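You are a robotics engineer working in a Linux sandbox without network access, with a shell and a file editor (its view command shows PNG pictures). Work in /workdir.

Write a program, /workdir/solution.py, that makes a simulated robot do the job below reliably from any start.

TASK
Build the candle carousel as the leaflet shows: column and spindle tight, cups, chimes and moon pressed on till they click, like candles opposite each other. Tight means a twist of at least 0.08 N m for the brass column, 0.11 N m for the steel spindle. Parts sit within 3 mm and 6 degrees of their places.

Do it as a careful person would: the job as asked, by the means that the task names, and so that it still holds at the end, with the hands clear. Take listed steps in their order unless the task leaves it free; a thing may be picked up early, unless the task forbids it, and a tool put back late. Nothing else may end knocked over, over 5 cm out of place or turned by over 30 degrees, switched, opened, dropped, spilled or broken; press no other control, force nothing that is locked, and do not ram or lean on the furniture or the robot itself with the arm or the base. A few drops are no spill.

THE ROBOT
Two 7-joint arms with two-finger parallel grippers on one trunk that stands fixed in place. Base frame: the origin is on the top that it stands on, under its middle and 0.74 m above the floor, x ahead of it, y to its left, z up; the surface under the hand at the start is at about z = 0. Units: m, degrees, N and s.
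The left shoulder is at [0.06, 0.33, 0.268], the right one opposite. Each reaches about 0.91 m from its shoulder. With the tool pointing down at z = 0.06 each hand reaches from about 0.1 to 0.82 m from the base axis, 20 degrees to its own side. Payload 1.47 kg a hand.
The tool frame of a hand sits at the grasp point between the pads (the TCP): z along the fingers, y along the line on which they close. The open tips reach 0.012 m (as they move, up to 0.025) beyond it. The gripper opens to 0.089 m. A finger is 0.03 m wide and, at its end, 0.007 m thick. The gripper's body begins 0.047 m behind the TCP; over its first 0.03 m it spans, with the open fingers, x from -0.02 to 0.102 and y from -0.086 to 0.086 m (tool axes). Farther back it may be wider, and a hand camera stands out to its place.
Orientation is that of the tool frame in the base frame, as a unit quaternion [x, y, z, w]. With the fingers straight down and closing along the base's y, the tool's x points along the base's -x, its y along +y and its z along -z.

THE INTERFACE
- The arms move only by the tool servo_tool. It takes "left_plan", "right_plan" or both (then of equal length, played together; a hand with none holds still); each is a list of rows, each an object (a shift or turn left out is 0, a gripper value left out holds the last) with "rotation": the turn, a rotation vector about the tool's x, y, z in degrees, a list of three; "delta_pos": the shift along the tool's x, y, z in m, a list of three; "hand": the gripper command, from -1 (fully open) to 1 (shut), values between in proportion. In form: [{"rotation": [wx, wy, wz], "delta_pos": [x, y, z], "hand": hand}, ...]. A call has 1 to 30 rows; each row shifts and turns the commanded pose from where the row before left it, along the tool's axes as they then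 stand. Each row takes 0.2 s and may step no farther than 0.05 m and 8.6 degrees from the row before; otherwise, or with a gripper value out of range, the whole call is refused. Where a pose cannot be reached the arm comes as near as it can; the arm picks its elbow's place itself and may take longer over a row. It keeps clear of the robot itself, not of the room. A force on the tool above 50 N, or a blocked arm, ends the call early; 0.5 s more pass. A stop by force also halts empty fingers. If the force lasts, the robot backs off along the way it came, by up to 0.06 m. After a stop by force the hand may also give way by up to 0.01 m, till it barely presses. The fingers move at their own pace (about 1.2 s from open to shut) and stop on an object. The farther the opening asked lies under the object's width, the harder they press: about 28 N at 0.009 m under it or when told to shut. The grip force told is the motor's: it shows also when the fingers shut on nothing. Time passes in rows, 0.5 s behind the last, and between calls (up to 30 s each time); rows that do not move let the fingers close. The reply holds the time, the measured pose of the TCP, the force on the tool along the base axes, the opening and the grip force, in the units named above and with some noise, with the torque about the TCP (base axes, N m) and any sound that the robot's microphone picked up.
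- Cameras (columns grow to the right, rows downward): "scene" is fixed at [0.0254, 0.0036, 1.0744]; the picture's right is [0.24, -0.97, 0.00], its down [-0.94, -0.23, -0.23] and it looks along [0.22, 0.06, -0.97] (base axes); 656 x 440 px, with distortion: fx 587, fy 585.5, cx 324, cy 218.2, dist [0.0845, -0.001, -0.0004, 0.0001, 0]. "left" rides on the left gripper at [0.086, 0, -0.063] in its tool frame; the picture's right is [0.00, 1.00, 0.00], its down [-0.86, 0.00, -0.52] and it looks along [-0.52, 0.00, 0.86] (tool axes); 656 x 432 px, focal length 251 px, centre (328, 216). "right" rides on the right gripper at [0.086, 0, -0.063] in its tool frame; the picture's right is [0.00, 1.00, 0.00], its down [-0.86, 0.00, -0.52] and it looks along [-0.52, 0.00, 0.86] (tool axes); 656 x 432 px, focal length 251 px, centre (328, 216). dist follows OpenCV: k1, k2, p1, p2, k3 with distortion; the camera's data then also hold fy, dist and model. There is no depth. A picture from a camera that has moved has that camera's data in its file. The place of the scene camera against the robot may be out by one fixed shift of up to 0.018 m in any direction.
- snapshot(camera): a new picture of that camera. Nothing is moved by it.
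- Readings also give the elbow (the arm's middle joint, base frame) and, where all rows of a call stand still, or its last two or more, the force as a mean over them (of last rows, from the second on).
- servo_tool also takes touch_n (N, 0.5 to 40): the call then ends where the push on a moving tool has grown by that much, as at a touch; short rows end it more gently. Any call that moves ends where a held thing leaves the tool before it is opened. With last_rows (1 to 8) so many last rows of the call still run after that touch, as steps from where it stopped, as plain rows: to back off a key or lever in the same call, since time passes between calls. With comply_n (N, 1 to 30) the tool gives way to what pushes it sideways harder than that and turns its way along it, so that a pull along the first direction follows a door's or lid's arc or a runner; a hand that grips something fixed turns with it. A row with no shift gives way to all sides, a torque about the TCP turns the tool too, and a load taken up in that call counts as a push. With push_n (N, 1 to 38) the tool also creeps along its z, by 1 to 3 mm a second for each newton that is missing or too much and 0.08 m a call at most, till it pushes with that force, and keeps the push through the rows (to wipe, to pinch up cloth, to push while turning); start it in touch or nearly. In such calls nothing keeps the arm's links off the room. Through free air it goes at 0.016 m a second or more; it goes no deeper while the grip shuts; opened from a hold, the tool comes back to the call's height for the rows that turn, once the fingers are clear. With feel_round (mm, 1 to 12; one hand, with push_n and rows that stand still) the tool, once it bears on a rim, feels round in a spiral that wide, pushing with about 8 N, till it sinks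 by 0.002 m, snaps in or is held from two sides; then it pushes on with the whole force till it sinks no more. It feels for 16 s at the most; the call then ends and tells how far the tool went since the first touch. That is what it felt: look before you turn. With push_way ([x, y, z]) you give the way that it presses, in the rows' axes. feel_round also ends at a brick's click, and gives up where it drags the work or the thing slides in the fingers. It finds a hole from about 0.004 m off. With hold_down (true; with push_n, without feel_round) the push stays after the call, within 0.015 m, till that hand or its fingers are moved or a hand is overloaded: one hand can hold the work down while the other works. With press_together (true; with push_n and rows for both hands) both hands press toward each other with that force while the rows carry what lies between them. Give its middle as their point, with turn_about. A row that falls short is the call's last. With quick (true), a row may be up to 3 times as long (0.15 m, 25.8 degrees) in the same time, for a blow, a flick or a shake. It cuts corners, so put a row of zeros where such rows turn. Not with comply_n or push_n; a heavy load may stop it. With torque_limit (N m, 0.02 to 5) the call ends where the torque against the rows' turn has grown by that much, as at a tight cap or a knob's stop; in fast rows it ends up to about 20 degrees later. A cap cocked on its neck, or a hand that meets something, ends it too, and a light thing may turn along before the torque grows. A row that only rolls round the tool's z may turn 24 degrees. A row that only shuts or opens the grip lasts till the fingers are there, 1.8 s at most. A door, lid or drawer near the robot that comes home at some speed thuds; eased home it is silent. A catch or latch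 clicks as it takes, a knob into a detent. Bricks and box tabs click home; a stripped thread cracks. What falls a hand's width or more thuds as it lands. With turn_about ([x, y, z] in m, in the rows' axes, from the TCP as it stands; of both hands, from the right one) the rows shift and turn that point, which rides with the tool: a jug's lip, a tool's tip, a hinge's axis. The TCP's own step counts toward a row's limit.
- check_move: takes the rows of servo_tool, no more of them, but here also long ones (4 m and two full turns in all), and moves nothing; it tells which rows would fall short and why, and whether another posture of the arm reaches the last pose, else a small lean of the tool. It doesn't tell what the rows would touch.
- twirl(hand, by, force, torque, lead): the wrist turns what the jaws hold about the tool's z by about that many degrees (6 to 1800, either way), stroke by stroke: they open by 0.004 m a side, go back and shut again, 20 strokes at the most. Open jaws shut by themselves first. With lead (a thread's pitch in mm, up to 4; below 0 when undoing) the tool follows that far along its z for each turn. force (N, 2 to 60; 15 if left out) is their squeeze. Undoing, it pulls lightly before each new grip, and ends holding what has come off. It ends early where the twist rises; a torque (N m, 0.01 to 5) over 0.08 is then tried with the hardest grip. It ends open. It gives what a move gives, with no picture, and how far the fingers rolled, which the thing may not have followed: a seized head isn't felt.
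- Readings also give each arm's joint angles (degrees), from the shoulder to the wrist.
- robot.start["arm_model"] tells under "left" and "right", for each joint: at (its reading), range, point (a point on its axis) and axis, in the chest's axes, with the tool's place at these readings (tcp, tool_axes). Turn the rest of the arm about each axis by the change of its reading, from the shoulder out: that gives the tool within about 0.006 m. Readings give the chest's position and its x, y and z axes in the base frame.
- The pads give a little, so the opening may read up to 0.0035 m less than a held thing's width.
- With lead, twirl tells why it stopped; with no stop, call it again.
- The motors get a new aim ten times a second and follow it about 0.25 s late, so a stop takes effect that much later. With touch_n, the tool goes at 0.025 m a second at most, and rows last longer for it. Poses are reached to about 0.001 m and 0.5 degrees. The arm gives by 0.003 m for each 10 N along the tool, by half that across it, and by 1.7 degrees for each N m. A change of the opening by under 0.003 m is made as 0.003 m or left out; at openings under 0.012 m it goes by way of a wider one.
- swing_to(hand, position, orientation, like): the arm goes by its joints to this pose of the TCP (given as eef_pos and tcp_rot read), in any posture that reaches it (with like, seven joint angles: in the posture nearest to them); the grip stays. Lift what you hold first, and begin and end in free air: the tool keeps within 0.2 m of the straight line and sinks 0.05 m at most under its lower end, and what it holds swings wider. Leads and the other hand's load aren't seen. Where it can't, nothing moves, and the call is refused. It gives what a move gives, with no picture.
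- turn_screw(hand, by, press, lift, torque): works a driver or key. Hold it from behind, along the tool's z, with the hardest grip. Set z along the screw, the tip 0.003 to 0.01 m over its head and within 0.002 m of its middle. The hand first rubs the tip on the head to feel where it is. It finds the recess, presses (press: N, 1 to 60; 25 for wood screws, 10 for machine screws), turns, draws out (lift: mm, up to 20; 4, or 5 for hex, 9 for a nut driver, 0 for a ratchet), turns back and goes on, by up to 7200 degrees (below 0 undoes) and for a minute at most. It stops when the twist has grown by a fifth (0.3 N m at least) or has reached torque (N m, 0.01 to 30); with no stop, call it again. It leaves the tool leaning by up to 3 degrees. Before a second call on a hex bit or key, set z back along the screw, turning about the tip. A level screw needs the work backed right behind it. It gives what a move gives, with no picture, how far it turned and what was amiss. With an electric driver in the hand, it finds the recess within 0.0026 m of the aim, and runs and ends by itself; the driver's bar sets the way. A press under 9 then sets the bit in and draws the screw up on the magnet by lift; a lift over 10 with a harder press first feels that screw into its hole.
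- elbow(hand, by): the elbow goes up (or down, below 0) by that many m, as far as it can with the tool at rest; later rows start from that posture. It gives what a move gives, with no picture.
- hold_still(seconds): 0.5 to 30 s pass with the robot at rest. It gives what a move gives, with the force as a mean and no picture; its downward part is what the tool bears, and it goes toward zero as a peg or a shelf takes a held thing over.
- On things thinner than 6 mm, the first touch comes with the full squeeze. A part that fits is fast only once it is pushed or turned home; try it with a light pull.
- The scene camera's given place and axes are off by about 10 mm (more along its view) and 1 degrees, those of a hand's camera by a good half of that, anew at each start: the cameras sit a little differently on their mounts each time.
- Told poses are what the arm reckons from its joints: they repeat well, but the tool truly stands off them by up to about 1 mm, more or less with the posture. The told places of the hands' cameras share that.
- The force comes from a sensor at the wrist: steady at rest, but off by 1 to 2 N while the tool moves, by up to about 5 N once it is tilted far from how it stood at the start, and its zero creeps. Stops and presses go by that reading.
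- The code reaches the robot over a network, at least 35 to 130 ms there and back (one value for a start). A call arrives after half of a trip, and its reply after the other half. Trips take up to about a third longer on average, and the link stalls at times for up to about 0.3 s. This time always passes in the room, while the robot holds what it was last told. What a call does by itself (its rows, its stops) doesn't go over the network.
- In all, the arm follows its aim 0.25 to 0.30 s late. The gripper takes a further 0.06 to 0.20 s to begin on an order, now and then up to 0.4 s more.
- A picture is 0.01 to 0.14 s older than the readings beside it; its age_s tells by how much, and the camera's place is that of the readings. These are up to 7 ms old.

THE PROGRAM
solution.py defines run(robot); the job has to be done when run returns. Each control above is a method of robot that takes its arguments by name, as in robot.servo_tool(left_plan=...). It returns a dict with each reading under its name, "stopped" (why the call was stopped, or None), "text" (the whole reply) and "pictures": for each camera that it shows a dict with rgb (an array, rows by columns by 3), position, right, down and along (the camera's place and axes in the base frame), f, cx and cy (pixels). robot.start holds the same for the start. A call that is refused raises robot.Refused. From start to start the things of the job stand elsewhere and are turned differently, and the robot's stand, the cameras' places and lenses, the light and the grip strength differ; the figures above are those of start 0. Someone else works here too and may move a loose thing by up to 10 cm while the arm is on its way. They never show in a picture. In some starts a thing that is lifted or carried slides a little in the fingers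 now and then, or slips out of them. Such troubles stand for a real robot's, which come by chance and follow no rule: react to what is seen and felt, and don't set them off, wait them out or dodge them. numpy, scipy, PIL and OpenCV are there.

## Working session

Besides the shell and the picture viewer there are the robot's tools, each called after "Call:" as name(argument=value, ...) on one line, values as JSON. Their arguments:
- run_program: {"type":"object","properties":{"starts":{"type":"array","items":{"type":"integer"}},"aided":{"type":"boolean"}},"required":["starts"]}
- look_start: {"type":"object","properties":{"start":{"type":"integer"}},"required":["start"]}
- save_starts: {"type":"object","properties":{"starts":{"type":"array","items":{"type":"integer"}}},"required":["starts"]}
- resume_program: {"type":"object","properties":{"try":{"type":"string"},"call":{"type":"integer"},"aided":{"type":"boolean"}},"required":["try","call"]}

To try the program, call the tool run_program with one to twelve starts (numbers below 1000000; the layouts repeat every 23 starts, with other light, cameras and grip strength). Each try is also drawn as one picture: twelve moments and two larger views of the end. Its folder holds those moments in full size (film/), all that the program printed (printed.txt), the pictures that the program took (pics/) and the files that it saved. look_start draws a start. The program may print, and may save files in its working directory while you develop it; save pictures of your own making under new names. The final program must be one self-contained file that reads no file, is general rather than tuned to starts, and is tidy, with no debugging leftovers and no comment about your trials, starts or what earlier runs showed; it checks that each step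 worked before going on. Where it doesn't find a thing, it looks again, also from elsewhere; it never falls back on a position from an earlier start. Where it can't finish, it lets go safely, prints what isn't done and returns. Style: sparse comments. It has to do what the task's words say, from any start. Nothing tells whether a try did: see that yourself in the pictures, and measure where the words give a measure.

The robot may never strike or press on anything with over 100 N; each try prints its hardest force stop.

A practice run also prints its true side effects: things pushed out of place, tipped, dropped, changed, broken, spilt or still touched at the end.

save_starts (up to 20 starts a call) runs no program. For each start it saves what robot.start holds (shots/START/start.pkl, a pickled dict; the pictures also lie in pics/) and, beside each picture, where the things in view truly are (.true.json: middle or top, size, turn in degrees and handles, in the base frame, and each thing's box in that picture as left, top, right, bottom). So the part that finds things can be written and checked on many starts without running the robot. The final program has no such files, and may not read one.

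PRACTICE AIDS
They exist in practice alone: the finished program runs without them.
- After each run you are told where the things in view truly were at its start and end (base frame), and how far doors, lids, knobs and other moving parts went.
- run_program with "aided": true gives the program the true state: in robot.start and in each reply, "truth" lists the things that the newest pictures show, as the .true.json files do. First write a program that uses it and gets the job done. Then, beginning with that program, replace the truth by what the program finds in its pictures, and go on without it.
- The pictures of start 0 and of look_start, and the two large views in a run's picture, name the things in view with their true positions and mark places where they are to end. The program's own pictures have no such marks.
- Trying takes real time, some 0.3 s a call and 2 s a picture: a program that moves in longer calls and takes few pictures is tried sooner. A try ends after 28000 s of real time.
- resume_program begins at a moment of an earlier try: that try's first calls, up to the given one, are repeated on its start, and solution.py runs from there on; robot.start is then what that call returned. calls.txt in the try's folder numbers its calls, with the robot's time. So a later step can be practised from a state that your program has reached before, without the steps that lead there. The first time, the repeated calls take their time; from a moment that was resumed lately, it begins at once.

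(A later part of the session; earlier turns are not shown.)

View /workdir/dev/v/a.png

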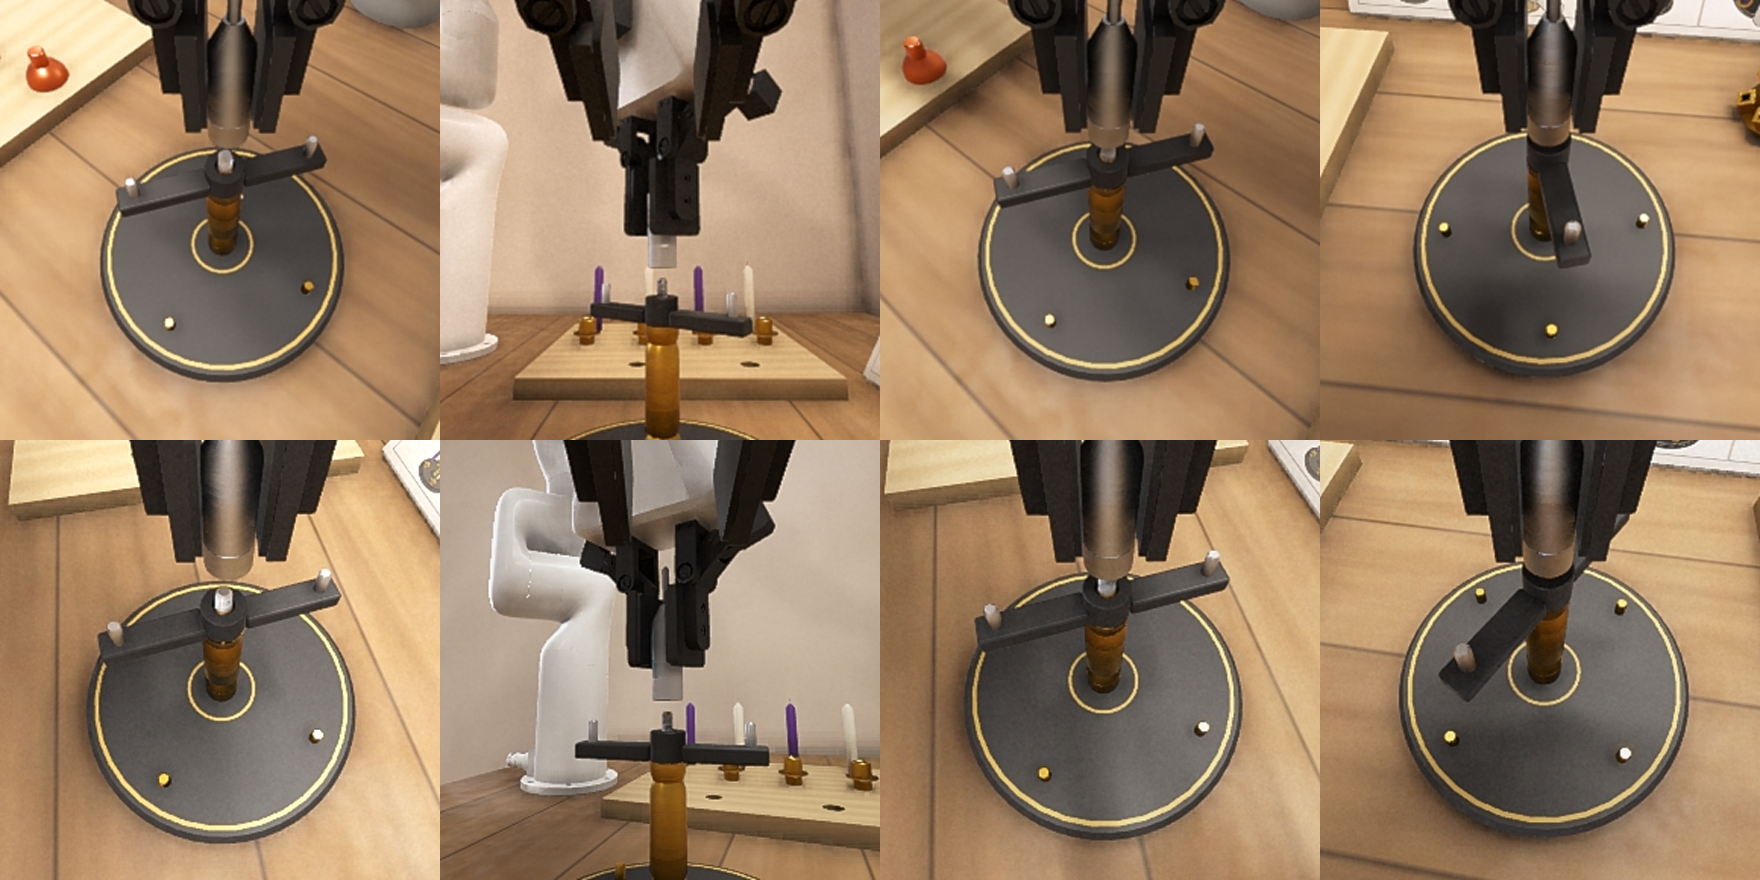

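```bash
cd /workdir && ls dev dev/ex dev/keep && cat dev/src/l_cell.py
```

```text
dev:
ba0.py
ba1.py
ba2.py
build.py
data.py
det.sh
diag.py
dims.py
ed.py
ev.py
ex
exlib.py
ins.py
keep
lib.py
mdbg.py
mock.py
mock.sh
off.py
p0.pkl
sheet.py
show.py
smoke.py
smoke2.py
src
src_old
sv.py
t1.py
t2.py
t3.py
t_arm.py
t_c.py
t_carry.py
t_close.py
t_col.py
t_det.py
t_dev.py
t_drop.py
t_fix.py
t_kin.py
t_m.py
t_meas.py
t_p.py
t_r.py
t_ref.py
t_route.py
t_w.py
v
vdet.py
vdet2.py

dev/ex:
askew.py
dbg.py
e1.py
e2.py
h.py
pk.py
res120.py

dev/keep:
logs
src_033
src_035
src_036


# ---------------------------------------------------------------- the job

# Where each hand looks to survey its side of the table: x, the distance to its side, and the heading toward the middle.
SURVEY = [(0.32, 0.04, 20), (0.3, 0.04, 110), (0.33, 0.24, 80), (0.3, 0.27, 0), (0.45, 0.27, 0), (0.4, 0.25, -60),
          (0.24, 0.2, 170), (0.11, 0.16, 160), (0.15, 0.44, 170)]
FIRM = 0.165  # N m, safely over the twist that either thread needs
PECKS = np.vstack([circle(0.55 * MM, 0, n=5)[[0, 2, 4, 1, 3]], circle(MM, 0, n=7)[[1, 4, 0, 3, 6, 2, 5]]])


class Cell(Scene):
    def __init__(self, robot):
        super().__init__()
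        self.robot, self.clicked, self.failures, self.rng = robot, False, 0, np.random.default_rng(0)
        self.last_seen, self.flaws, self.refits = None, [], 0
        self.hands = {name: Hand(self, name, robot.start["arm_model"][name]) for name in HANDS}
        for hand in self.hands.values():
            hand.read(robot.start)

    def call(self, name, **arguments):
        reply = getattr(self.robot, name)(**arguments)
        self.clicked |= any(sound in str(reply.get("heard")) for sound in ("snap", "click"))
        if "left_eef_pos" in reply:
            for hand in self.hands.values():
                hand.read(reply)
        for hand in self.hands.values():
            if hand.held and (hand.opening < hand.grasp.width / 2 or "left the tool" in str(reply["stopped"])):
                part, hand.held, hand.aim = hand.held, None, hand.T
                self.parts.remove(part)
                self.last_seen = part.middle() * (1, 1, 0)
                raise Trouble(f"the {part.kind} slipped out of the fingers")
        return reply

    def luck(self):
        """After failures, choices are varied."""
        return self.rng.random() * min(self.failures, 3) * 0.4

    def nearest(self, point):
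        return sorted(self.hands.values(), key=lambda hand: norm(hand.arm.shoulder - point))

    # ------------------------------------------------------------ looking

    def look(self, hand, points, distance, heading=None, leans=(0, 20), unlike=(), subjects=()):
        if heading is None:
            heading = yaw_of(hand.T @ inv(DOWN)) + 100 * self.luck()
        options = viewpoints(hand, np.atleast_2d(points), distance, heading, leans, unlike, subjects)
        for number, (T, way) in enumerate(itertools.islice(options, 7)):
            if hand.travel(way, 12 if number < 5 else 60):
                if apart(T, hand.T)[0] > 0.003:
                    hand.line(T)
                return hand.snap()
        return None

    def look_round(self, points, distance, count, subjects=(), leans=(0, 20, 40)):
        """Views of the points from several sides."""
        middle, views = np.atleast_2d(points).mean(0), []
        for hand in self.nearest(middle):
            if hand.held or len(views) == count:
                continue
            hand.other.park(middle)
            while len(views) < count:
                view = self.look(hand, points, distance, None, leans, [v.eye() for v in views], subjects)
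                if not view:
                    break
                views.append(view)
        return views

    def scan(self, hand, looks, distance, turned=0):
        hand.other.park()
        hand.jaws(WIDE)
        for x, aside, heading in looks:
            if aside * hand.side < self.wall.T[1, 3]:
                if view := self.look(hand, (x, aside * hand.side, 0.02), distance, turned - heading * hand.side, (0,)):
                    yield view

    def survey(self):
        left, right = self.hands.values()
        views = [hand.snap() for hand in (left, right)]
        for hand, view in zip((left, right), views):
            hand.calibrate(view)
        self.locate_wall(views)
        for turned in (0, 40, -40):
            views = list(self.scan(right, SURVEY, 0.27, turned))
            for view in self.scan(left, SURVEY, 0.27, turned):
                views.append(view)
                self.locate_wall(views[-4:])
            if self.locate_fixtures(views):
                self.locate_wall(views)
                return self.search(views)
        raise Trouble("the base and the boards weren't found")

    def inspect(self, part):
        """Measures a loose part anew from close by, or forgets it if it isn't there; gives it and the views."""
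        views = self.look_round(part.skin(24), 0.12 + part.shape.radius, 2, [part])
        self.parts.remove(part)
        self.last_seen = part.middle()
        searches = [self.searching(views, material) for material in KINDS[part.kind][0].split()]
        best = max((self.judge(search, part.kind, part.shape, part.T) for search in searches), key=merit_of)
        for number, search in enumerate(searches * 3):
            if views and (best.merit < 0.55 or number == 0 and (best.merit < 0.7 or tilt_of(best.T) > 8)):
                best = self.match(search, [part.kind], part.middle(), best)
        if best.merit < 0.45 or self.taken(best.skin()):
            return None, views
        self.parts.append(best)
        return best, views

    def search(self, views=(), kind=None):
        """Looks for missing parts in the views and round the last place; for the kind also all over, ever closer."""
        def more_views():
            yield views
            if self.last_seen is not None:
                yield self.look_round(self.last_seen * (1, 1, 0) + 0.03 * EZ, 0.26, 4)
            first = self.last_seen if self.last_seen is not None else -EY
            for distance, looks in ((0.24, [(x, y, 50 + heading) for x, y, heading in SURVEY]),
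                                    (0.19, [(x, y, heading) for y in (0.08, 0.24, 0.4) for x in (0.1, 0.27, 0.44)
                                            for heading in (0, 120)])):
                for hand in self.nearest(first):
                    if kind and not self.loose(kind):
                        yield list(self.scan(hand, looks, distance, 100 * self.luck()))

        batches = more_views()
        while self.missing() and (batch := next(batches, None)) is not None:
            known = list(self.parts)
            if batch:
                self.identify(batch)
            for part in [part for part in self.parts if part not in known and part.merit < 0.68]:
                self.inspect(part)
        self.last_seen = None

    def check_carousel(self, views):
        """Measures the carousel anew, and looks for it if it isn't where it was."""
        base, before = self.base, self.base.T
        base.T = upright(before[:3, 3] * (1, 1, 0), yaw_of(before))
        cups = [Body(cup.shape, base.T @ cup.seat, base) for cup in self.fitted("cup")]
        fit([(view, body) for view in views for body in (base, *cups)], {base: doubt((2, 2, 0.02), (0.03, 0.03, 1))},
            self.solids(*self.fitted("cup")), (4, 3, 2, 1.5))
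        merit, weight = rating(views, base, self.solids())
        if merit < 0.45 and weight > 0.2:
            base.T = before
            return False
        self.settle()
        return True

    def find_carousel(self):
        """Looks for the carousel round its last place, of which the hands keep well clear meanwhile."""
        before, ratings = self.base.T, {}
        self.clutter = [Body(Solid([rod(190, 0, self.top() / MM, n=12)], 30), before)]
        try:
            views = self.look_round(self.base.middle(), 0.33 + self.top() / 2, 3, self.parts)
        finally:
            self.clutter = []
        if self.check_carousel(views):
            return
        found = self.locate_base(views).T
        for yaw in sorted(range(0, 360, 90), key=lambda yaw: apart(found @ turn(EZ, yaw), before)[1]):
            self.base.T = found @ turn(EZ, yaw)
            self.settle()
            ratings[yaw] = sum(rating(views, part, self.solids(), 2)[0] for part in self.carousel()) - 0.05 * len(ratings)
        self.base.T = found @ turn(EZ, max(ratings, key=ratings.get))
        if not self.check_carousel(views):
            self.base.T = before
            self.settle()
            raise Trouble("the carousel wasn't found")

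    def host_doubt(self, host):
        if host.kind == "hub":
            return doubt((0.8, 0.8, 0.6), (2.5, 2.5, 6), shift(*HUB_PIVOT))
        return host.doubt((0.9, 0.9, 0.6), 0.2, 2 if host.kind == "bar" else 0.4)

    def face(self, part, views):
        """Finds how the hub or the bar is turned, which may be far from how it was; vanes tell the hub's sockets apart."""
        riders = [rider for rider in self.parts if rider.host is part]
        others, widest = self.solids(part, *riders), 12 if part.kind == "bar" and riders else 36

        def carried(yaw):
            return [Part(rider.kind, part.T @ turn(EZ, yaw) @ rider.seat) for rider in riders]

        def outline(yaw):
            turned = Body(part.shape, part.T @ turn(EZ, yaw))
            return np.mean([view.likeness(turned, others + carried(yaw)) for view in views]) - abs(yaw) / 1400

        def evidence(yaw):
            vanes = carried(yaw)
            fit([(view, vane) for view in views for vane in vanes], {vane: doubt(0.5, 1.5) for vane in vanes},
                [*others, part], (4, 2.5, 1.5), 140)
            merits, weights = np.transpose([rating(views, vane, [*others, part, *vanes]) for vane in vanes])
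            return (merits - 0.42) @ np.minimum(1, weights) - 0.3 * bool(yaw) / (1 + self.failures)

        part.T = part.T @ turn(EZ, max(range(-widest, widest + 1, 4), key=outline))
        self.see_host(part, views)
        if part.kind == "hub" and riders:
            part.T = part.T @ turn(EZ, max(range(0, 360, 72), key=evidence))
            self.keep_turn(part)
        for rider in riders:
            rider.T = part.T @ rider.seat

    def bar_askew(self, views):
        """How far the bar is seen to be turned from midway between the cups."""
        bar, = self.fitted("bar")
        self.face(bar, views)
        return abs((yaw_of(bar.seat) + 45) % 90 - 45)

    def follow_slide(self, hand, views):
        """Takes over where the held part is seen, if views from two sides show that it has slid between the pads."""
        part, pads = hand.held, frame(hand.grasp.T[:3, :3], hand.grasp.centre)
        others = self.solids(part)

        def refined(T):
            seen, errors = Part(part.kind, T), view_doubts(views[1:], 1.2)
            fit([(view, seen) for view in views], {seen: hand.grasp.doubt(1.5, 2.5), **errors}, others)
            seen.merit = min(rating([view], seen, others)[0] for view in views) / 2 + rating(views, seen, others)[0] / 2
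            seen.merit -= np.dot(apart(part.T @ pads, seen.T @ pads), (5, 0.004))
            for error in errors:
                error.T = np.eye(4)
            return seen

        if sum(rating([view], part, others)[1] > 0.45 for view in views) < 2 or (still := refined(part.T)).merit > 0.65:
            return
        slides = itertools.product(np.arange(-9, 10, 3) * MM, np.arange(-6, 13, 3) * MM, range(-30, 31, 6))
        tries = [part.T @ pads @ shift(x, 0, z) @ turn(EY, a) @ inv(pads) for x, z, a in slides]
        tries.sort(key=lambda T: -rating(views, Body(part.shape, T), others, 2.5)[0])
        best = max(map(refined, tries[:6]), key=merit_of)
        if best.merit > max(0.42, still.merit + 0.08):
            part.T, hand.grip = best.T, inv(hand.tool) @ best.T

    def measure(self, hand, views, host, earlier):
        """Measures how the part sits in the hand, and where its host is, in the frame of the first view."""
        part = hand.held
        doubts = {part: hand.grasp.doubt(1.5, 3 if part.shape.turned else 1.3), host: self.host_doubt(host),
                  **view_doubts(views[1:], 1.5), **view_doubts(earlier, 0.3)}
        fit([(view, part) for view in views] + [(view, host) for view in (*views, *earlier)], doubts, self.solids())
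        hand.grip = inv(hand.tool) @ part.T
        self.keep_turn(host)
        return rating(views, part, self.solids())[0]

    def see_host(self, host, views):
        fit([(view, host) for view in views], {host: self.host_doubt(host), **view_doubts(views[1:], 1.2)}, self.solids())
        self.keep_turn(host)

    # ------------------------------------------------------------ fetching

    def choose(self, kind):
        """A loose part of the kind, freshly seen."""
        for _ in range(4):
            if not self.loose(kind):
                self.search((), kind)
            if not self.loose(kind):
                break
            handiest = min(self.loose(kind), key=lambda p: abs(p.T[1, 3]) - (15 < tilt_of(p.T) < 45) + self.luck())
            part, views = self.inspect(handiest)
            if part:
                return part, views
            self.search(views)
        self.misses.clear()
        self.failures += 2
        raise Trouble(f"no {kind} was found")

    def approach(self, hand, part, grasp, run_in):
        """Goes the last stretch to the grasp, feeling its way, and closes."""
        goal = part.T @ grasp.T
        hand.line(goal @ shift(0, 0, -min(run_in, 0.025)), step=0.015)
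        hand.backing = run_in
        if hand.line(goal, step=0.005, touch_n=6):
            if apart(goal, hand.tool)[0] > 0.003:
                raise Trouble(f"the fingers met something on their way to the {part.kind}")
            hand.move(-0.0006 * goal[:3, 2])
        hand.close_on(part, grasp)

    def pick(self, hand, part, views, grasp, way, run_in):
        hand.withdraw()
        hand.jaws(grasp.wide)
        hand.follow(way)
        hand.line(part.T @ grasp.T @ shift(0, 0, -run_in))
        view, before = hand.snap(), part.middle()
        fit([(v, part) for v in (view, *views)], {part: part.doubt(1.5, 2, 3), **view_doubts(views, 0.6)},
            self.solids(), (4, 3, 2, 1.5))
        merit, weight = rating([view], part, self.solids())
        if norm(part.middle() - before) > 0.004 or merit < 0.35 and weight > 0.3:
            raise Trouble(f"the {part.kind} isn't where it was")
        pivot = None if part.shape is shape_of(part.kind) else apply(part.T, (0, 0, 0.012 - part.T[2, 3]))
        load = Body(part.shape, grasp.grip)
        self.approach(hand, part, grasp, run_in)
        if Space(hand).sweep([moved(hand.T, 0.004 * EZ), moved(hand.T, 0.15 * EZ)], hand.opening, load) > 0:
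            hand.backing = 0.0
        hand.lift(0.003 if hand.backing and pivot is None else 0.017, pivot)
        hand.withdraw()

    def hand_over(self, giver):
        taker, part = giver.other, giver.held
< truncated lines 358-394 >
... for cost, hold, *rest in picks(hand, part, holds_of(kind), lambda hold: fitting(hold) < np.inf):
                yield cost + fitting(hold), hold, *rest

        def indirect(hand):
            def usable(grasp):
                return grasp.fits(part.shape) and any(takeovers(kind, grasp, grasp.grip, fitting))

            fitting = fitting_costs(hand.other, part)
            for cost, grasp, *rest in itertools.islice(picks(hand, part, pinches_of(part), usable), 6):
                if meeting := next(meetings(hand, part, grasp, grasp.grip, fitting), None):
                    yield cost + meeting[0], grasp, *rest

        def anyhow(hand):
            return picks(hand, part, pinches_of(part, range(-42, 43, 14)), lambda grasp: grasp.fits(part.shape),
                         lambda grasp: 3 * (righting(part, grasp, grasp.grip) is None))

        def dragging(hand):
            return drags(hand, part)

        hands = [hand for hand in self.nearest(part.middle()) if norm(hand.arm.shoulder - part.middle()) < 0.85]
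        for (options, tries), hand in itertools.product(((direct, 6), (indirect, 3), (anyhow, 6), (dragging, 3)), hands):
            hand.other.park(part.middle())
            if plan := cheapest(options(hand), tries):
                if options is dragging:
                    self.drag(hand, part, plan[1])
                    raise Trouble(f"the {kind} had to be drawn into the open")
                self.pick(hand, part, views, *plan[1:])
                if options is anyhow:
                    raise Trouble(f"the {kind} has to be laid down anew")
                return hand if options is direct else self.hand_over(hand)
        raise Trouble(f"the {kind} lies where it can't be grasped")

    def drag(self, hand, part, way):
        start, over, tool, end = way.poses[1:5]
        by = end[:3, 3] - tool[:3, 3]
        hand.withdraw()
        hand.jaws(0)
        hand.follow(way)
        hand.line(start, step=0.02)
        hand.line(over, step=0.01, rest=2)
        hand.backing = apart(start, over)[0]
        room = lowest(hand.gripper().shape, tool) - self.floor(part.middle())
        if hand.line(moved(tool, -room * EZ), step=0.0015, touch_n=4):
            stroke = [hand.aim] * 4 + steps(hand.aim, moved(hand.aim, by), 0.003, 8)
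            hand.servo(stroke, push_n=3, push_way=(-tool[2, :3]).tolist())
            part.T, hand.aim = moved(part.T, by), hand.T
        hand.move(0.008 * EZ)
        hand.withdraw()

    def set_down(self, hand):
        """Lays what the hand holds on an open spot: upright if it can, and else turned round."""
        space, load, part = Space(hand), hand.load(), hand.held
        attitude = righting(part, hand.grasp, hand.grip)
        if attitude is None:
            attitude = turn(EZ, self.rng.uniform(-120, 120)) @ frame(hand.T[:3, :3])
            attitude = between(aligning(attitude[:3, 2], -EZ) @ attitude, attitude, 30 / max(30, angle(attitude[:3, 2], -EZ)))
        spots = np.array([(x, y * hand.side, 0) for x in np.arange(0.2, 0.47, 0.02) for y in np.arange(0.04, 0.4, 0.02)])
        spots[:, 2] = self.floor(spots)
        best = spots[np.argsort(-self.openness(spots, part))[:12]]
        for spot, yaw in itertools.product(best, (0, 90, -90, 180)):
            T = turn(EZ, yaw) @ attitude
            bottom = min(lowest(load.shape, T @ load.T), lowest(hand.gripper().shape, T))
            T = moved(T, spot + (0.006 - bottom) * EZ - apply(T, load.middle()) * (1, 1, 0))
            if (way := space.way([T], hand.grasp.wide, load)) and hand.travel(way):
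                if hand.line(T, step=0.005, rest=2, touch_n=5) and hand.T[2, 3] > T[2, 3] + 0.02:
                    continue
                hand.move(-0.03 * EZ, step=0.002, touch_n=3)
                hand.let_go()
                hand.backing = 0.03
                return hand.withdraw()
        raise Trouble(f"there is no place to lay the {part.kind} down")

    # ------------------------------------------------------------ fitting

    def hover(self, hand, host, seat):
        """The tool's pose in which the part hangs just over its seat."""
        return moved(host.T @ seat @ inv(hand.grip), (JOINTS[hand.held.kind].clear + 6) * MM * EZ)

    def bring(self, hand):
        """Carries the part over a seat, and gives the host, the seat and a view of them from higher up."""
        part = hand.held
        for _ in range(4):
            hand.other.park()
            plan = cheapest(seatings(hand, part, hand.grasp, hand.grip), 5)
            if not plan:
                raise Trouble(f"the {part.kind} can't be fitted in this grip")
            _, host, seat, way = plan
            hand.follow(way)
            view = hand.snap()
            view.screens.append(Body(part.shape, part.T))
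            if not self.check_carousel([view]):
                self.find_carousel()
                continue
            if part.kind != "vane":
                self.see_host(host, [view])
            if alike(way.poses[1], hover := self.hover(hand, host, seat)):
                hand.line(moved(hover, 0.01 * EZ), step=0.025)
                if hand.line(hover, step=0.003, touch_n=5):
                    hand.move(0.006 * EZ)
                return host, seat, view
            self.settle()
        raise Trouble("the carousel doesn't stand still")

    def insert(self, hand, host, seat, offsets):
        """Lowers the part at each of the offsets until it is home, or on its thread; tells whether it is."""
        joint, goal = JOINTS[hand.held.kind], host.T @ seat @ inv(hand.grip)
        up, left = (host.T @ seat)[:3, 2], joint.clear * MM
        for offset in offsets:
            T = moved(goal, offset)
            hand.line(moved(T, (left + 0.003) * up), step=0.005, rest=2)
            hand.zero, self.clicked = hand.force, False
            if not hand.line(moved(T, -0.004 * up), step=0.0015, touch_n=4):
                break
            left = (hand.tool[:3, 3] - goal[:3, 3]) @ up
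            if not joint.torque and (joint.click or MM < left < joint.mouth * MM):
                hand.shove(T, 10)
                left = (hand.tool[:3, 3] - goal[:3, 3]) @ up
            if left < joint.mouth * MM and joint.click:
                hand.shove(T, 40)
                if self.clicked or hand.tug():
                    return True
                raise Trouble(f"the {hand.held.kind} didn't click")
            if self.clicked or left < (joint.mouth if joint.torque else 1.8) * MM:
                return True
            hand.move(0.003 * up, step=0.003)
        hand.line(self.hover(hand, host, seat), step=0.005)
        return False

    def bites(self, hand, axis):
        """Gives the part its first turn without letting go, and tries with a light pull whether its thread holds."""
        def spin(degrees, lead=0.0):
            turns = np.linspace(0, degrees, int(abs(degrees) / 8.4) + 2)[1:]
            hand.servo([shift(*axis, -lead * a / 360) @ turn(EZ, -a) @ shift(*-axis) @ hand.aim for a in turns])

        hand.other.park()
        hand.move(0.0008 * EZ, rest=2)
        back = hand.free_roll(-1)
        spin(back)
        hand.move(-0.0008 * EZ)
        stroke = hand.free_roll(1)
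        spin(stroke, 0.0008)
        if hand.tug():
            return True
        hand.move(0.012 * EZ, step=0.005)
        spin(-stroke - back)
        return False

    def mind_bar(self, hand, spindle):
        """Unscrews the spindle again if the bar has turned under it, so that both are fitted anew."""
        views = [hand.snap()]
        if self.refits < 2 and self.check_carousel(views) and self.bar_askew(views) > 4.5:
            self.refits += 1
            for _ in range(16):
                hand.roll(hand.free_roll(-1), 0.0008, rest=2)
                if not hand.tug():
                    for part in (spindle, *self.fitted("bar")):
                        self.detach(part)
                    hand.held = spindle
                    self.flaws.pop()
                    raise Trouble("the bar has turned under the spindle")
                hand.jaws(hand.grasp.wide)
                hand.roll(hand.free_roll(1), rest=2)
                hand.jaws(0)

    def screw(self, hand, part, axis):
        """Turns the part home stroke by stroke, until the wrist feels well over the twist that is asked for."""
        grasp, needed, idle, greatest = hand.grasp, JOINTS[part.kind].torque, [], []
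        self.flaws.append(f"the {part.kind} may not be tight")
        hand.line(moved(pointing(yaw_of(hand.T @ inv(DOWN))), (*axis, hand.tool[2, 3])), step=0.004)
        for _ in range(24):
            hand.roll(hand.free_roll(-1), rest=2)
            idle.append(hand.moment[2])
            hand.jaws(0)
            if abs(hand.opening - grasp.width) > 0.003:
                hand.jaws(grasp.wide)
                break
            hand.roll(hand.free_roll(1) - 20, 0.0008, rest=2, torque_limit=0.09)
            if part.kind == "spindle" and not greatest:
                self.mind_bar(hand, part)
            twists = [hand.moment[2] - np.median(idle[-7:])]
            while len(twists) < 14 and max(twists) < FIRM and (len(twists) < 3 or max(twists[-3:]) > 0.045):
                hand.roll(3, rest=2)
                twists.append(hand.moment[2] - np.median(idle[-7:]))
            hand.jaws(grasp.wide)
            idle.append(hand.moment[2])
            if np.median(twists[-3:]) > 0.06:
                greatest.append(max(twists))
                if max(greatest) > FIRM or len(greatest) == 3:
                    break
        if max(greatest, default=0) > needed + 0.025:
            self.flaws.pop()

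    def sits(self, part, views):
        """Whether the views show a part in its seat."""
        seen, host = Part(part.kind, part.T), Part(part.host.kind, part.host.T)
        others = self.solids(part, part.host)
        fit([(view, body) for view in views for body in (seen, host)],
            {seen: seen.doubt(2.5, 3, 4), host: self.host_doubt(host), **view_doubts(views[1:], 1.2)}, others, (5, 3, 2, 1.5))
        miss = inv(part.seat) @ inv(host.T) @ seen.T
        merit = rating(views, seen, [*others, host])[0]
        if merit < 0.4 or norm(miss[:3, 3]) > 0.0025 or tilt_of(miss) > 6 or part.kind == "bar" and abs(yaw_of(miss)) > 4:
            return False
        part.T = part.host.T @ inv(host.T) @ seen.T
        self.keep_turn(part)
        self.settle()
        return True

    def align(self, hand):
        """Tries the part on a seat, watched by the other hand, until it is in; gives the host and the seat."""
        part, watcher, joint, eyes = hand.held, hand.other, JOINTS[hand.held.kind], []
        host, seat, high = self.bring(hand)
        grip = hand.grip
        for offsets in PECKS.reshape(-1, 2, 3):
            planned = self.hover(hand, host, seat)
            mouth = apply(host.T @ seat, lathe((0.006, joint.clear * MM), (0.006, joint.clear * MM + 0.012), n=6))
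            unlike = [apply(hand.T, hand.camera[:3, 3]), *eyes[-1:]]
            watched = self.look(watcher, mouth, 0.17, -90 * watcher.side, (40, 25, 55, 70), unlike, [part, host])
            hand.grip = grip = hand.grip if watched else grip
            views = [hand.snap()] + [watched] * bool(watched)
            eyes += [view.eye() for view in views[1:]]
            self.follow_slide(hand, views)
            if watched and host.kind == "hub":
                self.face(host, [watched])
            if self.measure(hand, views, host, [high]) < 0.3:
                raise Trouble(f"the {part.kind} isn't in the hand as it was")
            if not alike(planned, self.hover(hand, host, seat)):
                self.settle()
                host, seat, high = self.bring(hand)
            elif self.insert(hand, host, seat, [(0, 0, 0), *offsets]):
                if not joint.torque or self.bites(hand, (host.T @ seat)[:2, 3]):
                    return host, seat
        raise Trouble(f"the {part.kind} didn't go in")

    def place(self, hand):
        part, watcher, screwed = hand.held, hand.other, JOINTS[hand.held.kind].torque
        host, seat = self.align(hand)
        axis = (host.T @ seat)[:2, 3]
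        hand.let_go()
        self.attach(part, host, seat)
        if screwed:
            self.screw(hand, part, axis)
        hand.move(0.02 * EZ, step=0.008)
        watched = watcher.snap()
        watcher.park()
        hand.withdraw()
        if not self.sits(part, [hand.snap(), watched]):
            self.recheck(part)

    def recheck(self, part):
        """Takes a closer look at a part that should be in its seat; if it isn't, it counts as loose again."""
        views = self.look_round(part.skin(24), 0.19, 3, [part], (30, 10, 45))
        self.check_carousel(views)
        for hub in self.fitted("hub"):
            self.face(hub, views)
        if not self.sits(part, views):
            self.detach(part)
            raise Trouble(f"the {part.kind} isn't in its seat")

    def review(self):
        """Looks the whole carousel over."""
        views = self.look_round(self.base.middle() + 0.08 * EZ, 0.32, 3, self.carousel(), (20, 40, 0))
        if not self.check_carousel(views):
            self.find_carousel()
        if self.bar_askew(views) > 5.5:
            self.flaws.append("the bar isn't midway between the cups")
        self.face(*self.fitted("hub"), views)
        for part in [part for part in self.parts if part.host]:
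            merit, weight = rating(views, part, self.solids(), 2)
            if merit < 0.35 and weight > 0.4:
                self.recheck(part)

    def recover(self):
        for hand in self.hands.values():
            if not hand.held:
                hand.park()
        for hand in self.hands.values():
            if hand.held:
                hand.withdraw()
                self.set_down(hand)
                hand.park()

    def advance(self):
        """Does the next step; tells whether there was none left."""
        if self.failures:
            self.recover()
        if not self.base:
            self.survey()
        elif self.failures:
            self.search()
        for kind in self.unfitted()[:1]:
            self.place(self.fetch(kind))
            return False
        self.review()
        return True

    def build(self):
        for _ in range(90):
            try:
                if self.advance():
                    return
                self.failures = 0
            except (Trouble, self.robot.Refused) as trouble:
                print(f"Trouble: {trouble}.")
                self.failures += 1
                if self.failures > 12:
                    return


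def run(robot):
    cell = Cell(robot)
    cell.build()
    try:
        cell.recover()
    except (Trouble, robot.Refused) as trouble:
        cell.flaws.append(f"the hands aren't clear, as {trouble}")
    undone = [f"a {kind} isn't fitted" for kind in cell.unfitted()] + cell.flaws
    print(f"Not done: {'; '.join(undone)}." if undone else "The carousel is built.")
```

```bash
cd /workdir && cat dev/build.py && cat dev/ex/res120.py dev/ex/askew.py dev/ex/pk.py dev/ex/dbg.py
```

```text
import glob,sys
src=''.join(open(f).read() for f in sorted(glob.glob('/workdir/dev/src/*.py')))
for n in sys.argv[1:]: src+='\n\n'+(n+'\n' if '=' in n else open('/workdir/dev/ex/%s.py'%n).read())
compile(src,'solution.py','exec'); open('/workdir/solution.py','w').write(src); print(len(src.splitlines()),'lines')
def run(robot):
    global _R
    _R=Rec(robot)
    c,a,k=load('036_start120/ev/0356_insert.pkl',_R)
    for h in c.hands.values(): h.read(robot.start)
    hand,host,seat,offs=a; part=hand.held
    call=Cell.call; ys=[]
    def spy(s,name,**kw):
        r=call(s,name,**kw)
        if name!='snapshot' and (kw.get('left_plan')):
            t=robot.snapshot(camera='left').get('truth') or []
            b=[x for x in t if 'bar' in x['name']]; bs=[x for x in t if 'base' in x['name']]
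            ys.append('%d:%s/%s'%(356+_R.n,b[0]['yaw'] if b else '?',bs[0]['yaw'] if bs else '?'))
        return r
    Cell.call=spy
    print(c.insert(hand,host,seat,offs)); axis=(host.T@seat)[:2,3]
    print(c.bites(hand,axis)); hand.let_go(); c.attach(part,host,seat); c.screw(hand,part,axis)
    print(' '.join(ys))
STOP='cup'
_J=JOINTS['bar']; JOINTS['bar']=_J._replace(bearings=[9.5]); _mb=Cell.mind_bar; _N=[0]
def _m(s,hand,sp):
    _N[0]+=1; JOINTS['bar']=_J
    if _N[0]<6: return
    return _mb(s,hand,sp)
Cell.mind_bar=_m
traced(Cell,'bar_askew',lambda r,s,v:'%.1f %s'%(r,true_of(s.fitted('bar')[0])))
import pickle,io,os,time,traceback,glob
_G=globals(); _KEYS={}
def _keyed(name):
    f=_G[name]
    def g(*a,**k):
        r=f(*a,**k); _KEYS[id(r)]=(name,a,k); return r
    _G[name]=g
_keyed('shape_of'); _keyed('gripper_shape')
class _P(pickle.Pickler):
    def persistent_id(s,o):
        if isinstance(o,type) and _G.get(o.__name__) is o and o.__module__==Cell.__module__: return ('class',o.__name__)
        if id(o) in _KEYS and isinstance(o,Solid): return ('call',)+_KEYS[id(o)]
        if type(o).__name__=='Rec': return ('robot',)
        if isinstance(o,np.ndarray) and o.ndim==3 and o.shape[0]>400 and id(o) in _FILES: return ('rgb',_FILES[id(o)])
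_FILES={}
class _U(pickle.Unpickler):
    robot=None; cache={}
    def persistent_load(s,p):
        if p[0]=='class': return _G[p[1]]
        if p[0]=='call': return _G[p[1]](*p[2],**p[3])
        if p[0]=='robot': return s.robot
        if p[0]=='rgb':
            a=cv2.GaussianBlur(cv2.imread(p[1])[:,:,::-1].astype(np.float32),(0,0),0.6); _FILES[id(a)]=p[1]; return a
def dump(o,f):
    with open(f,'wb') as h: _P(h,4).dump(o)
def load(pat,robot=None):
    u=_U(open(sorted(glob.glob(pat if pat[0]=='/' else '/workdir/runs/'+pat))[0],'rb')); u.robot=robot; return u.load()
def pr(T): return '[%.1f %.1f %.1f] y%.1f t%.1f'%(*(T[:3,3]*1000),yaw_of(T),tilt_of(T))
def dv(A,B): return '[%.1f %.1f %.1f | %.1f %.1f %.1f]'%tuple(untwist(inv(A)@B)*np.r_[[1000]*3,[57.3]*3])
def overlay(view,bodies,others=(),centre=None,half=70,scale=3):
    c=view.project(bodies[0].middle()) if centre is None else np.array(centre,float)
    o=np.round(np.clip(c,0,view.size)-half); M=np.array([[scale,0,-o[0]*scale],[0,scale,-o[1]*scale]],float)
    im=cv2.warpAffine(view.rgb[:,:,::-1].copy(),M,(int(2*half*scale),)*2,flags=cv2.INTER_CUBIC)
    im=(255*np.clip(im/255,0,1)**0.8).astype(np.uint8)
    for b in bodies:
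        idx,outer=view.contour(b,list(others)+list(bodies),200)
        if len(idx)==0: continue
        _,uv,n=view.lines(b,idx)
        for p,k in zip((uv-o)*scale,outer>0.5): cv2.circle(im,(int(p[0]*8),int(p[1]*8)),7,(255,0,0) if k else (0,160,0),-1,cv2.LINE_AA,3)
    return cv2.rotate(im,cv2.ROTATE_180)
np.set_printoptions(precision=1,suppress=True,linewidth=200)
os.makedirs('raw',exist_ok=True); os.makedirs('ev',exist_ok=True)
_CELLS=[]; _LOG=open('log.txt','w',buffering=1); _R=None
def log(*a): print('#%d t%.0f'%(_R.n,_R.t),*a,file=_LOG)
_print=print
def print(*a,**k):
    _print(*a,**k)
    if not k: log('PRINT',*a)
class Rec:
    def __init__(s,robot): s.r=robot; s.Refused=robot.Refused; s.start=robot.start; s.n=0; s.t=robot.start.get('time',0); s.last=robot.start; s.truth=robot.start.get('truth'); s.seen=set()
    def __getattr__(s,name):
        def f(**k):
            if time.time()-_T0>CAP: raise TimeoutError('cap')
            try: r=getattr(s.r,name)(**k)
            except s.r.Refused as e:
                log('REFUSED',name,k.get('hand'),str(e)[:70],np.round(k.get('like',0)),'from',np.round(s.last.get(k.get('hand','')+'_joint angles',0)),'other',np.round(s.last.get(OTHER.get(k.get('hand'),'')+'_joint angles',0))); raise
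            s.n+=1; s.t=r.get('time',s.t)
            if name not in s.seen: s.seen.add(name); log('keys',name,list(r.keys()))
            if name=='snapshot':
                s.truth=r.get('truth'); s.file=os.path.abspath('raw/%04d.png'%s.n); cv2.imwrite(s.file,r['pictures'][k['camera']]['rgb'][:,:,::-1],[cv2.IMWRITE_PNG_COMPRESSION,1]); log('  . snap',k['camera'])
            else:
                s.last=r; h=k.get('hand') or ('left' if 'left_plan' in k else 'right')
                extra=[l for l in r['text'].split('\n') if l and not l.startswith(('left_','right_','time','chest')) and 'joints allow' not in l]
                e=' | '.join(extra).replace('the force on the tool changed by as much as was asked','TOUCH').replace("the commanded pose now lies on the row's line, as far along as the tool got",'').replace('the commanded pose is now the measured one','=')
                q=np.array(r[h+'_joint angles'])
                log('  .',name[:5],h[0],np.array(r[h+'_eef_pos'])*1000,'F',np.array(r.get(h+'_mean force',r[h+'_contact_force'])),'Mz %.2f'%r[h+'_moment'][2],'o %.1f'%(r[h+'_opening']*1000),
                    'q %s'%q.round().astype(int)+(' off %.0f'%np.abs(q-k['like']).max() if 'like' in k else ''),*(['like',np.round(k['like']).astype(int)] if 'like' in k and np.abs(q-k['like']).max()>8 else []),*(['!!',e[:300]] if e else []))
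                if _CELLS and hasattr(_CELLS[0],'hands'):
                    c=_CELLS[0]; A=c.hands[h].arm; b=A.balls(q)[0][BALL_LINK>1]; rad=BALL_RADIUS[BALL_LINK>1]
                    for nm in ('wall','back','leaflet'):
                        w=getattr(c,nm); g=w.shape.depth(apply(inv(w.T),b)).min(-1)-rad
                        if g.min()<0.006: log('TIGHT',h,nm,'%.0f'%(g.min()*1000),'ball',8+g.argmin())
                    g=(norm(b[:,None]-c.hands[OTHER[h]].arm.balls(np.array(r[OTHER[h]+'_joint angles']))[0])-BALL_RADIUS).min(1)-rad
                    if g.min()<0.012: log('TIGHT',h,'other %.0f'%(g.min()*1000))
            return r
        return f
NAMES={'bar':'bell bar','hub':'hub','base':'base'}
def true_of(part):
    ts=[t for t in (_R.truth or []) if (part.kind.split()[0] in t['name'])]
    if not ts: return ''
    t=min(ts,key=lambda t:norm(np.array(t['centre'])-part.middle())); return 'TRUE d%s y%s t%s'%((part.middle()-t['centre'])*1000,t['yaw'],t['tilt'])
_vi=View.__init__
def _init(s,p,m): _vi(s,p,m); _FILES[id(s.rgb)]=_R.file
View.__init__=_init
def traced(cls,name,after=None,keep=False):
    f=getattr(cls,name)
    def g(s,*a,**k):
        if keep: dump((s,a,k),'ev/%04d_%s.pkl'%(_R.n,name))
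        brief=[getattr(x,'name',None) or getattr(x,'kind',None) or (x if isinstance(x,str) else '') for x in (s,*a)]
        log('>',name,*filter(None,brief)); c=time.process_time()
        try: r=f(s,*a,**k)
        except Trouble as e: log('< %s TROUBLE'%name,e); raise
        c=time.process_time()-c
        if after: log('<',name,after(r,s,*a,**k),'cpu %.1f'%c if c>1 else '')
        return r
    setattr(cls,name,g)
def _parts(s): return ''.join('\n      %s %s m%.2f %s'%(p.kind,pr(p.T),p.merit,true_of(p)) for p in s.parts)
traced(Cell,'survey',lambda r,s:'wall %.3f missing %s'%(s.wall.T[1,3],s.missing())+_parts(s))
traced(Cell,'search',lambda r,s,*a:s.missing())
traced(Scene,'identify',lambda r,s,v:'%d views, missing %s'%(len(v),s.missing()),True)
traced(Scene,'locate_fixtures',lambda r,s,v:r,True)
traced(Cell,'inspect',lambda r,s,p:'%d views m%.2f'%(len(r[1]),p.merit)+(' -> %s m%.2f moved %s %s'%(pr(r[0].T),r[0].merit,dv(p.T,r[0].T),true_of(r[0])) if r[0] else ' GONE %s'%pr(p.T)))
traced(Cell,'fetch',lambda r,s,k:r and r.name,True)
traced(Cell,'pick',lambda r,s,h,p,v,g,*a:'grasp %s w%.1f fam %s lean %.0f'%(g.centre*1000,g.width*1000,g.family,tilt_of(h.T@inv(DOWN))),True)
for _n in ('hand_over','set_down','drag','bring','place','recheck','find_carousel','recover','screw','approach'): traced(Cell,_n,None,_n in('place','hand_over'))
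traced(Cell,'check_carousel',lambda r,s,v:'%s %s %.2f/%.2f'%(r,pr(s.base.T),*rating(v,s.base,s.solids())),True)
traced(Cell,'measure',lambda r,s,h,v,host,e:'%.2f slid %s'%(r,dv(inv(h.grasp.T),h.grip))+(' host %s %.2f'%(pr(host.T),rating([*v,*e],host,s.solids())[0]) if host else ''),True)
traced(Cell,'follow_slide',lambda r,s,h,v:'%d views slid %s'%(len(v),dv(inv(h.grasp.T),h.grip)),True)
traced(Cell,'face',lambda r,s,p,v:'%s seat yaw %.1f %.2f'%(pr(p.T),yaw_of(p.seat),rating(v,p,s.solids())[0]),True)
traced(Cell,'review',None,True); traced(Hand,'lift')
traced(Cell,'bites',lambda r,s,*a:r)
traced(Cell,'insert',lambda r,s,h,host,seat,o:'%s left %s'%(r,(h.tool[:3,3]-(host.T@seat@inv(h.grip))[:3,3])*1000),True)
traced(Cell,'sits',lambda r,s,p,v:'%s %s %.2f %s'%(r,pr(p.T),rating(v,p,s.solids())[0],true_of(p)),True)
_travel=Hand.travel
def _tr(s,way,*a):
    c=time.process_time(); r=_travel(s,way,*a)
    if not r or time.process_time()-c>3: log('travel',s.name,r,'cpu %.1f'%(time.process_time()-c))
    return r
Hand.travel=_tr
_run=run
RESUME=STOP=None; CAP=4000; _T0=time.time(); MOST=99
def run(robot):
    global _R
    _R=Rec(robot); t=time.time(); cells=[]; init=Cell.__init__
    def made(s,r):
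        s.misses=[]
        if RESUME:
            c,a,k=load(RESUME,_R); s.__dict__.update(c.__dict__)
            for h in s.hands.values(): h.cell=s; h.aim=None
            s.call('hold_still',seconds=0.5); Cell.survey=lambda s:None
        else: init(s,r)
        if STOP:
            old=Cell.fetch; Cell.fetch=lambda s,kind:old(s,kind) if kind!=STOP else 1/0
        rec=Cell.recover; n=[0]
        def counted(s):
            n[0]+=1
            if n[0]>MOST: raise TimeoutError('troubles')
            rec(s)
        Cell.recover=counted
        cells.append(s); _CELLS.append(s)
    Cell.__init__=made
    try: _run(_R)
    except Exception as e: print('ERR',repr(e),[(f.name,f.lineno) for f in traceback.extract_tb(e.__traceback__) if f.name not in 'fg'][-6:])
    print('end: unfitted',len(cells[0].unfitted()),'calls',_R.n,'t %.0f wall %.0f cpu %.0f'%(_R.t,time.time()-t,time.process_time()))
```

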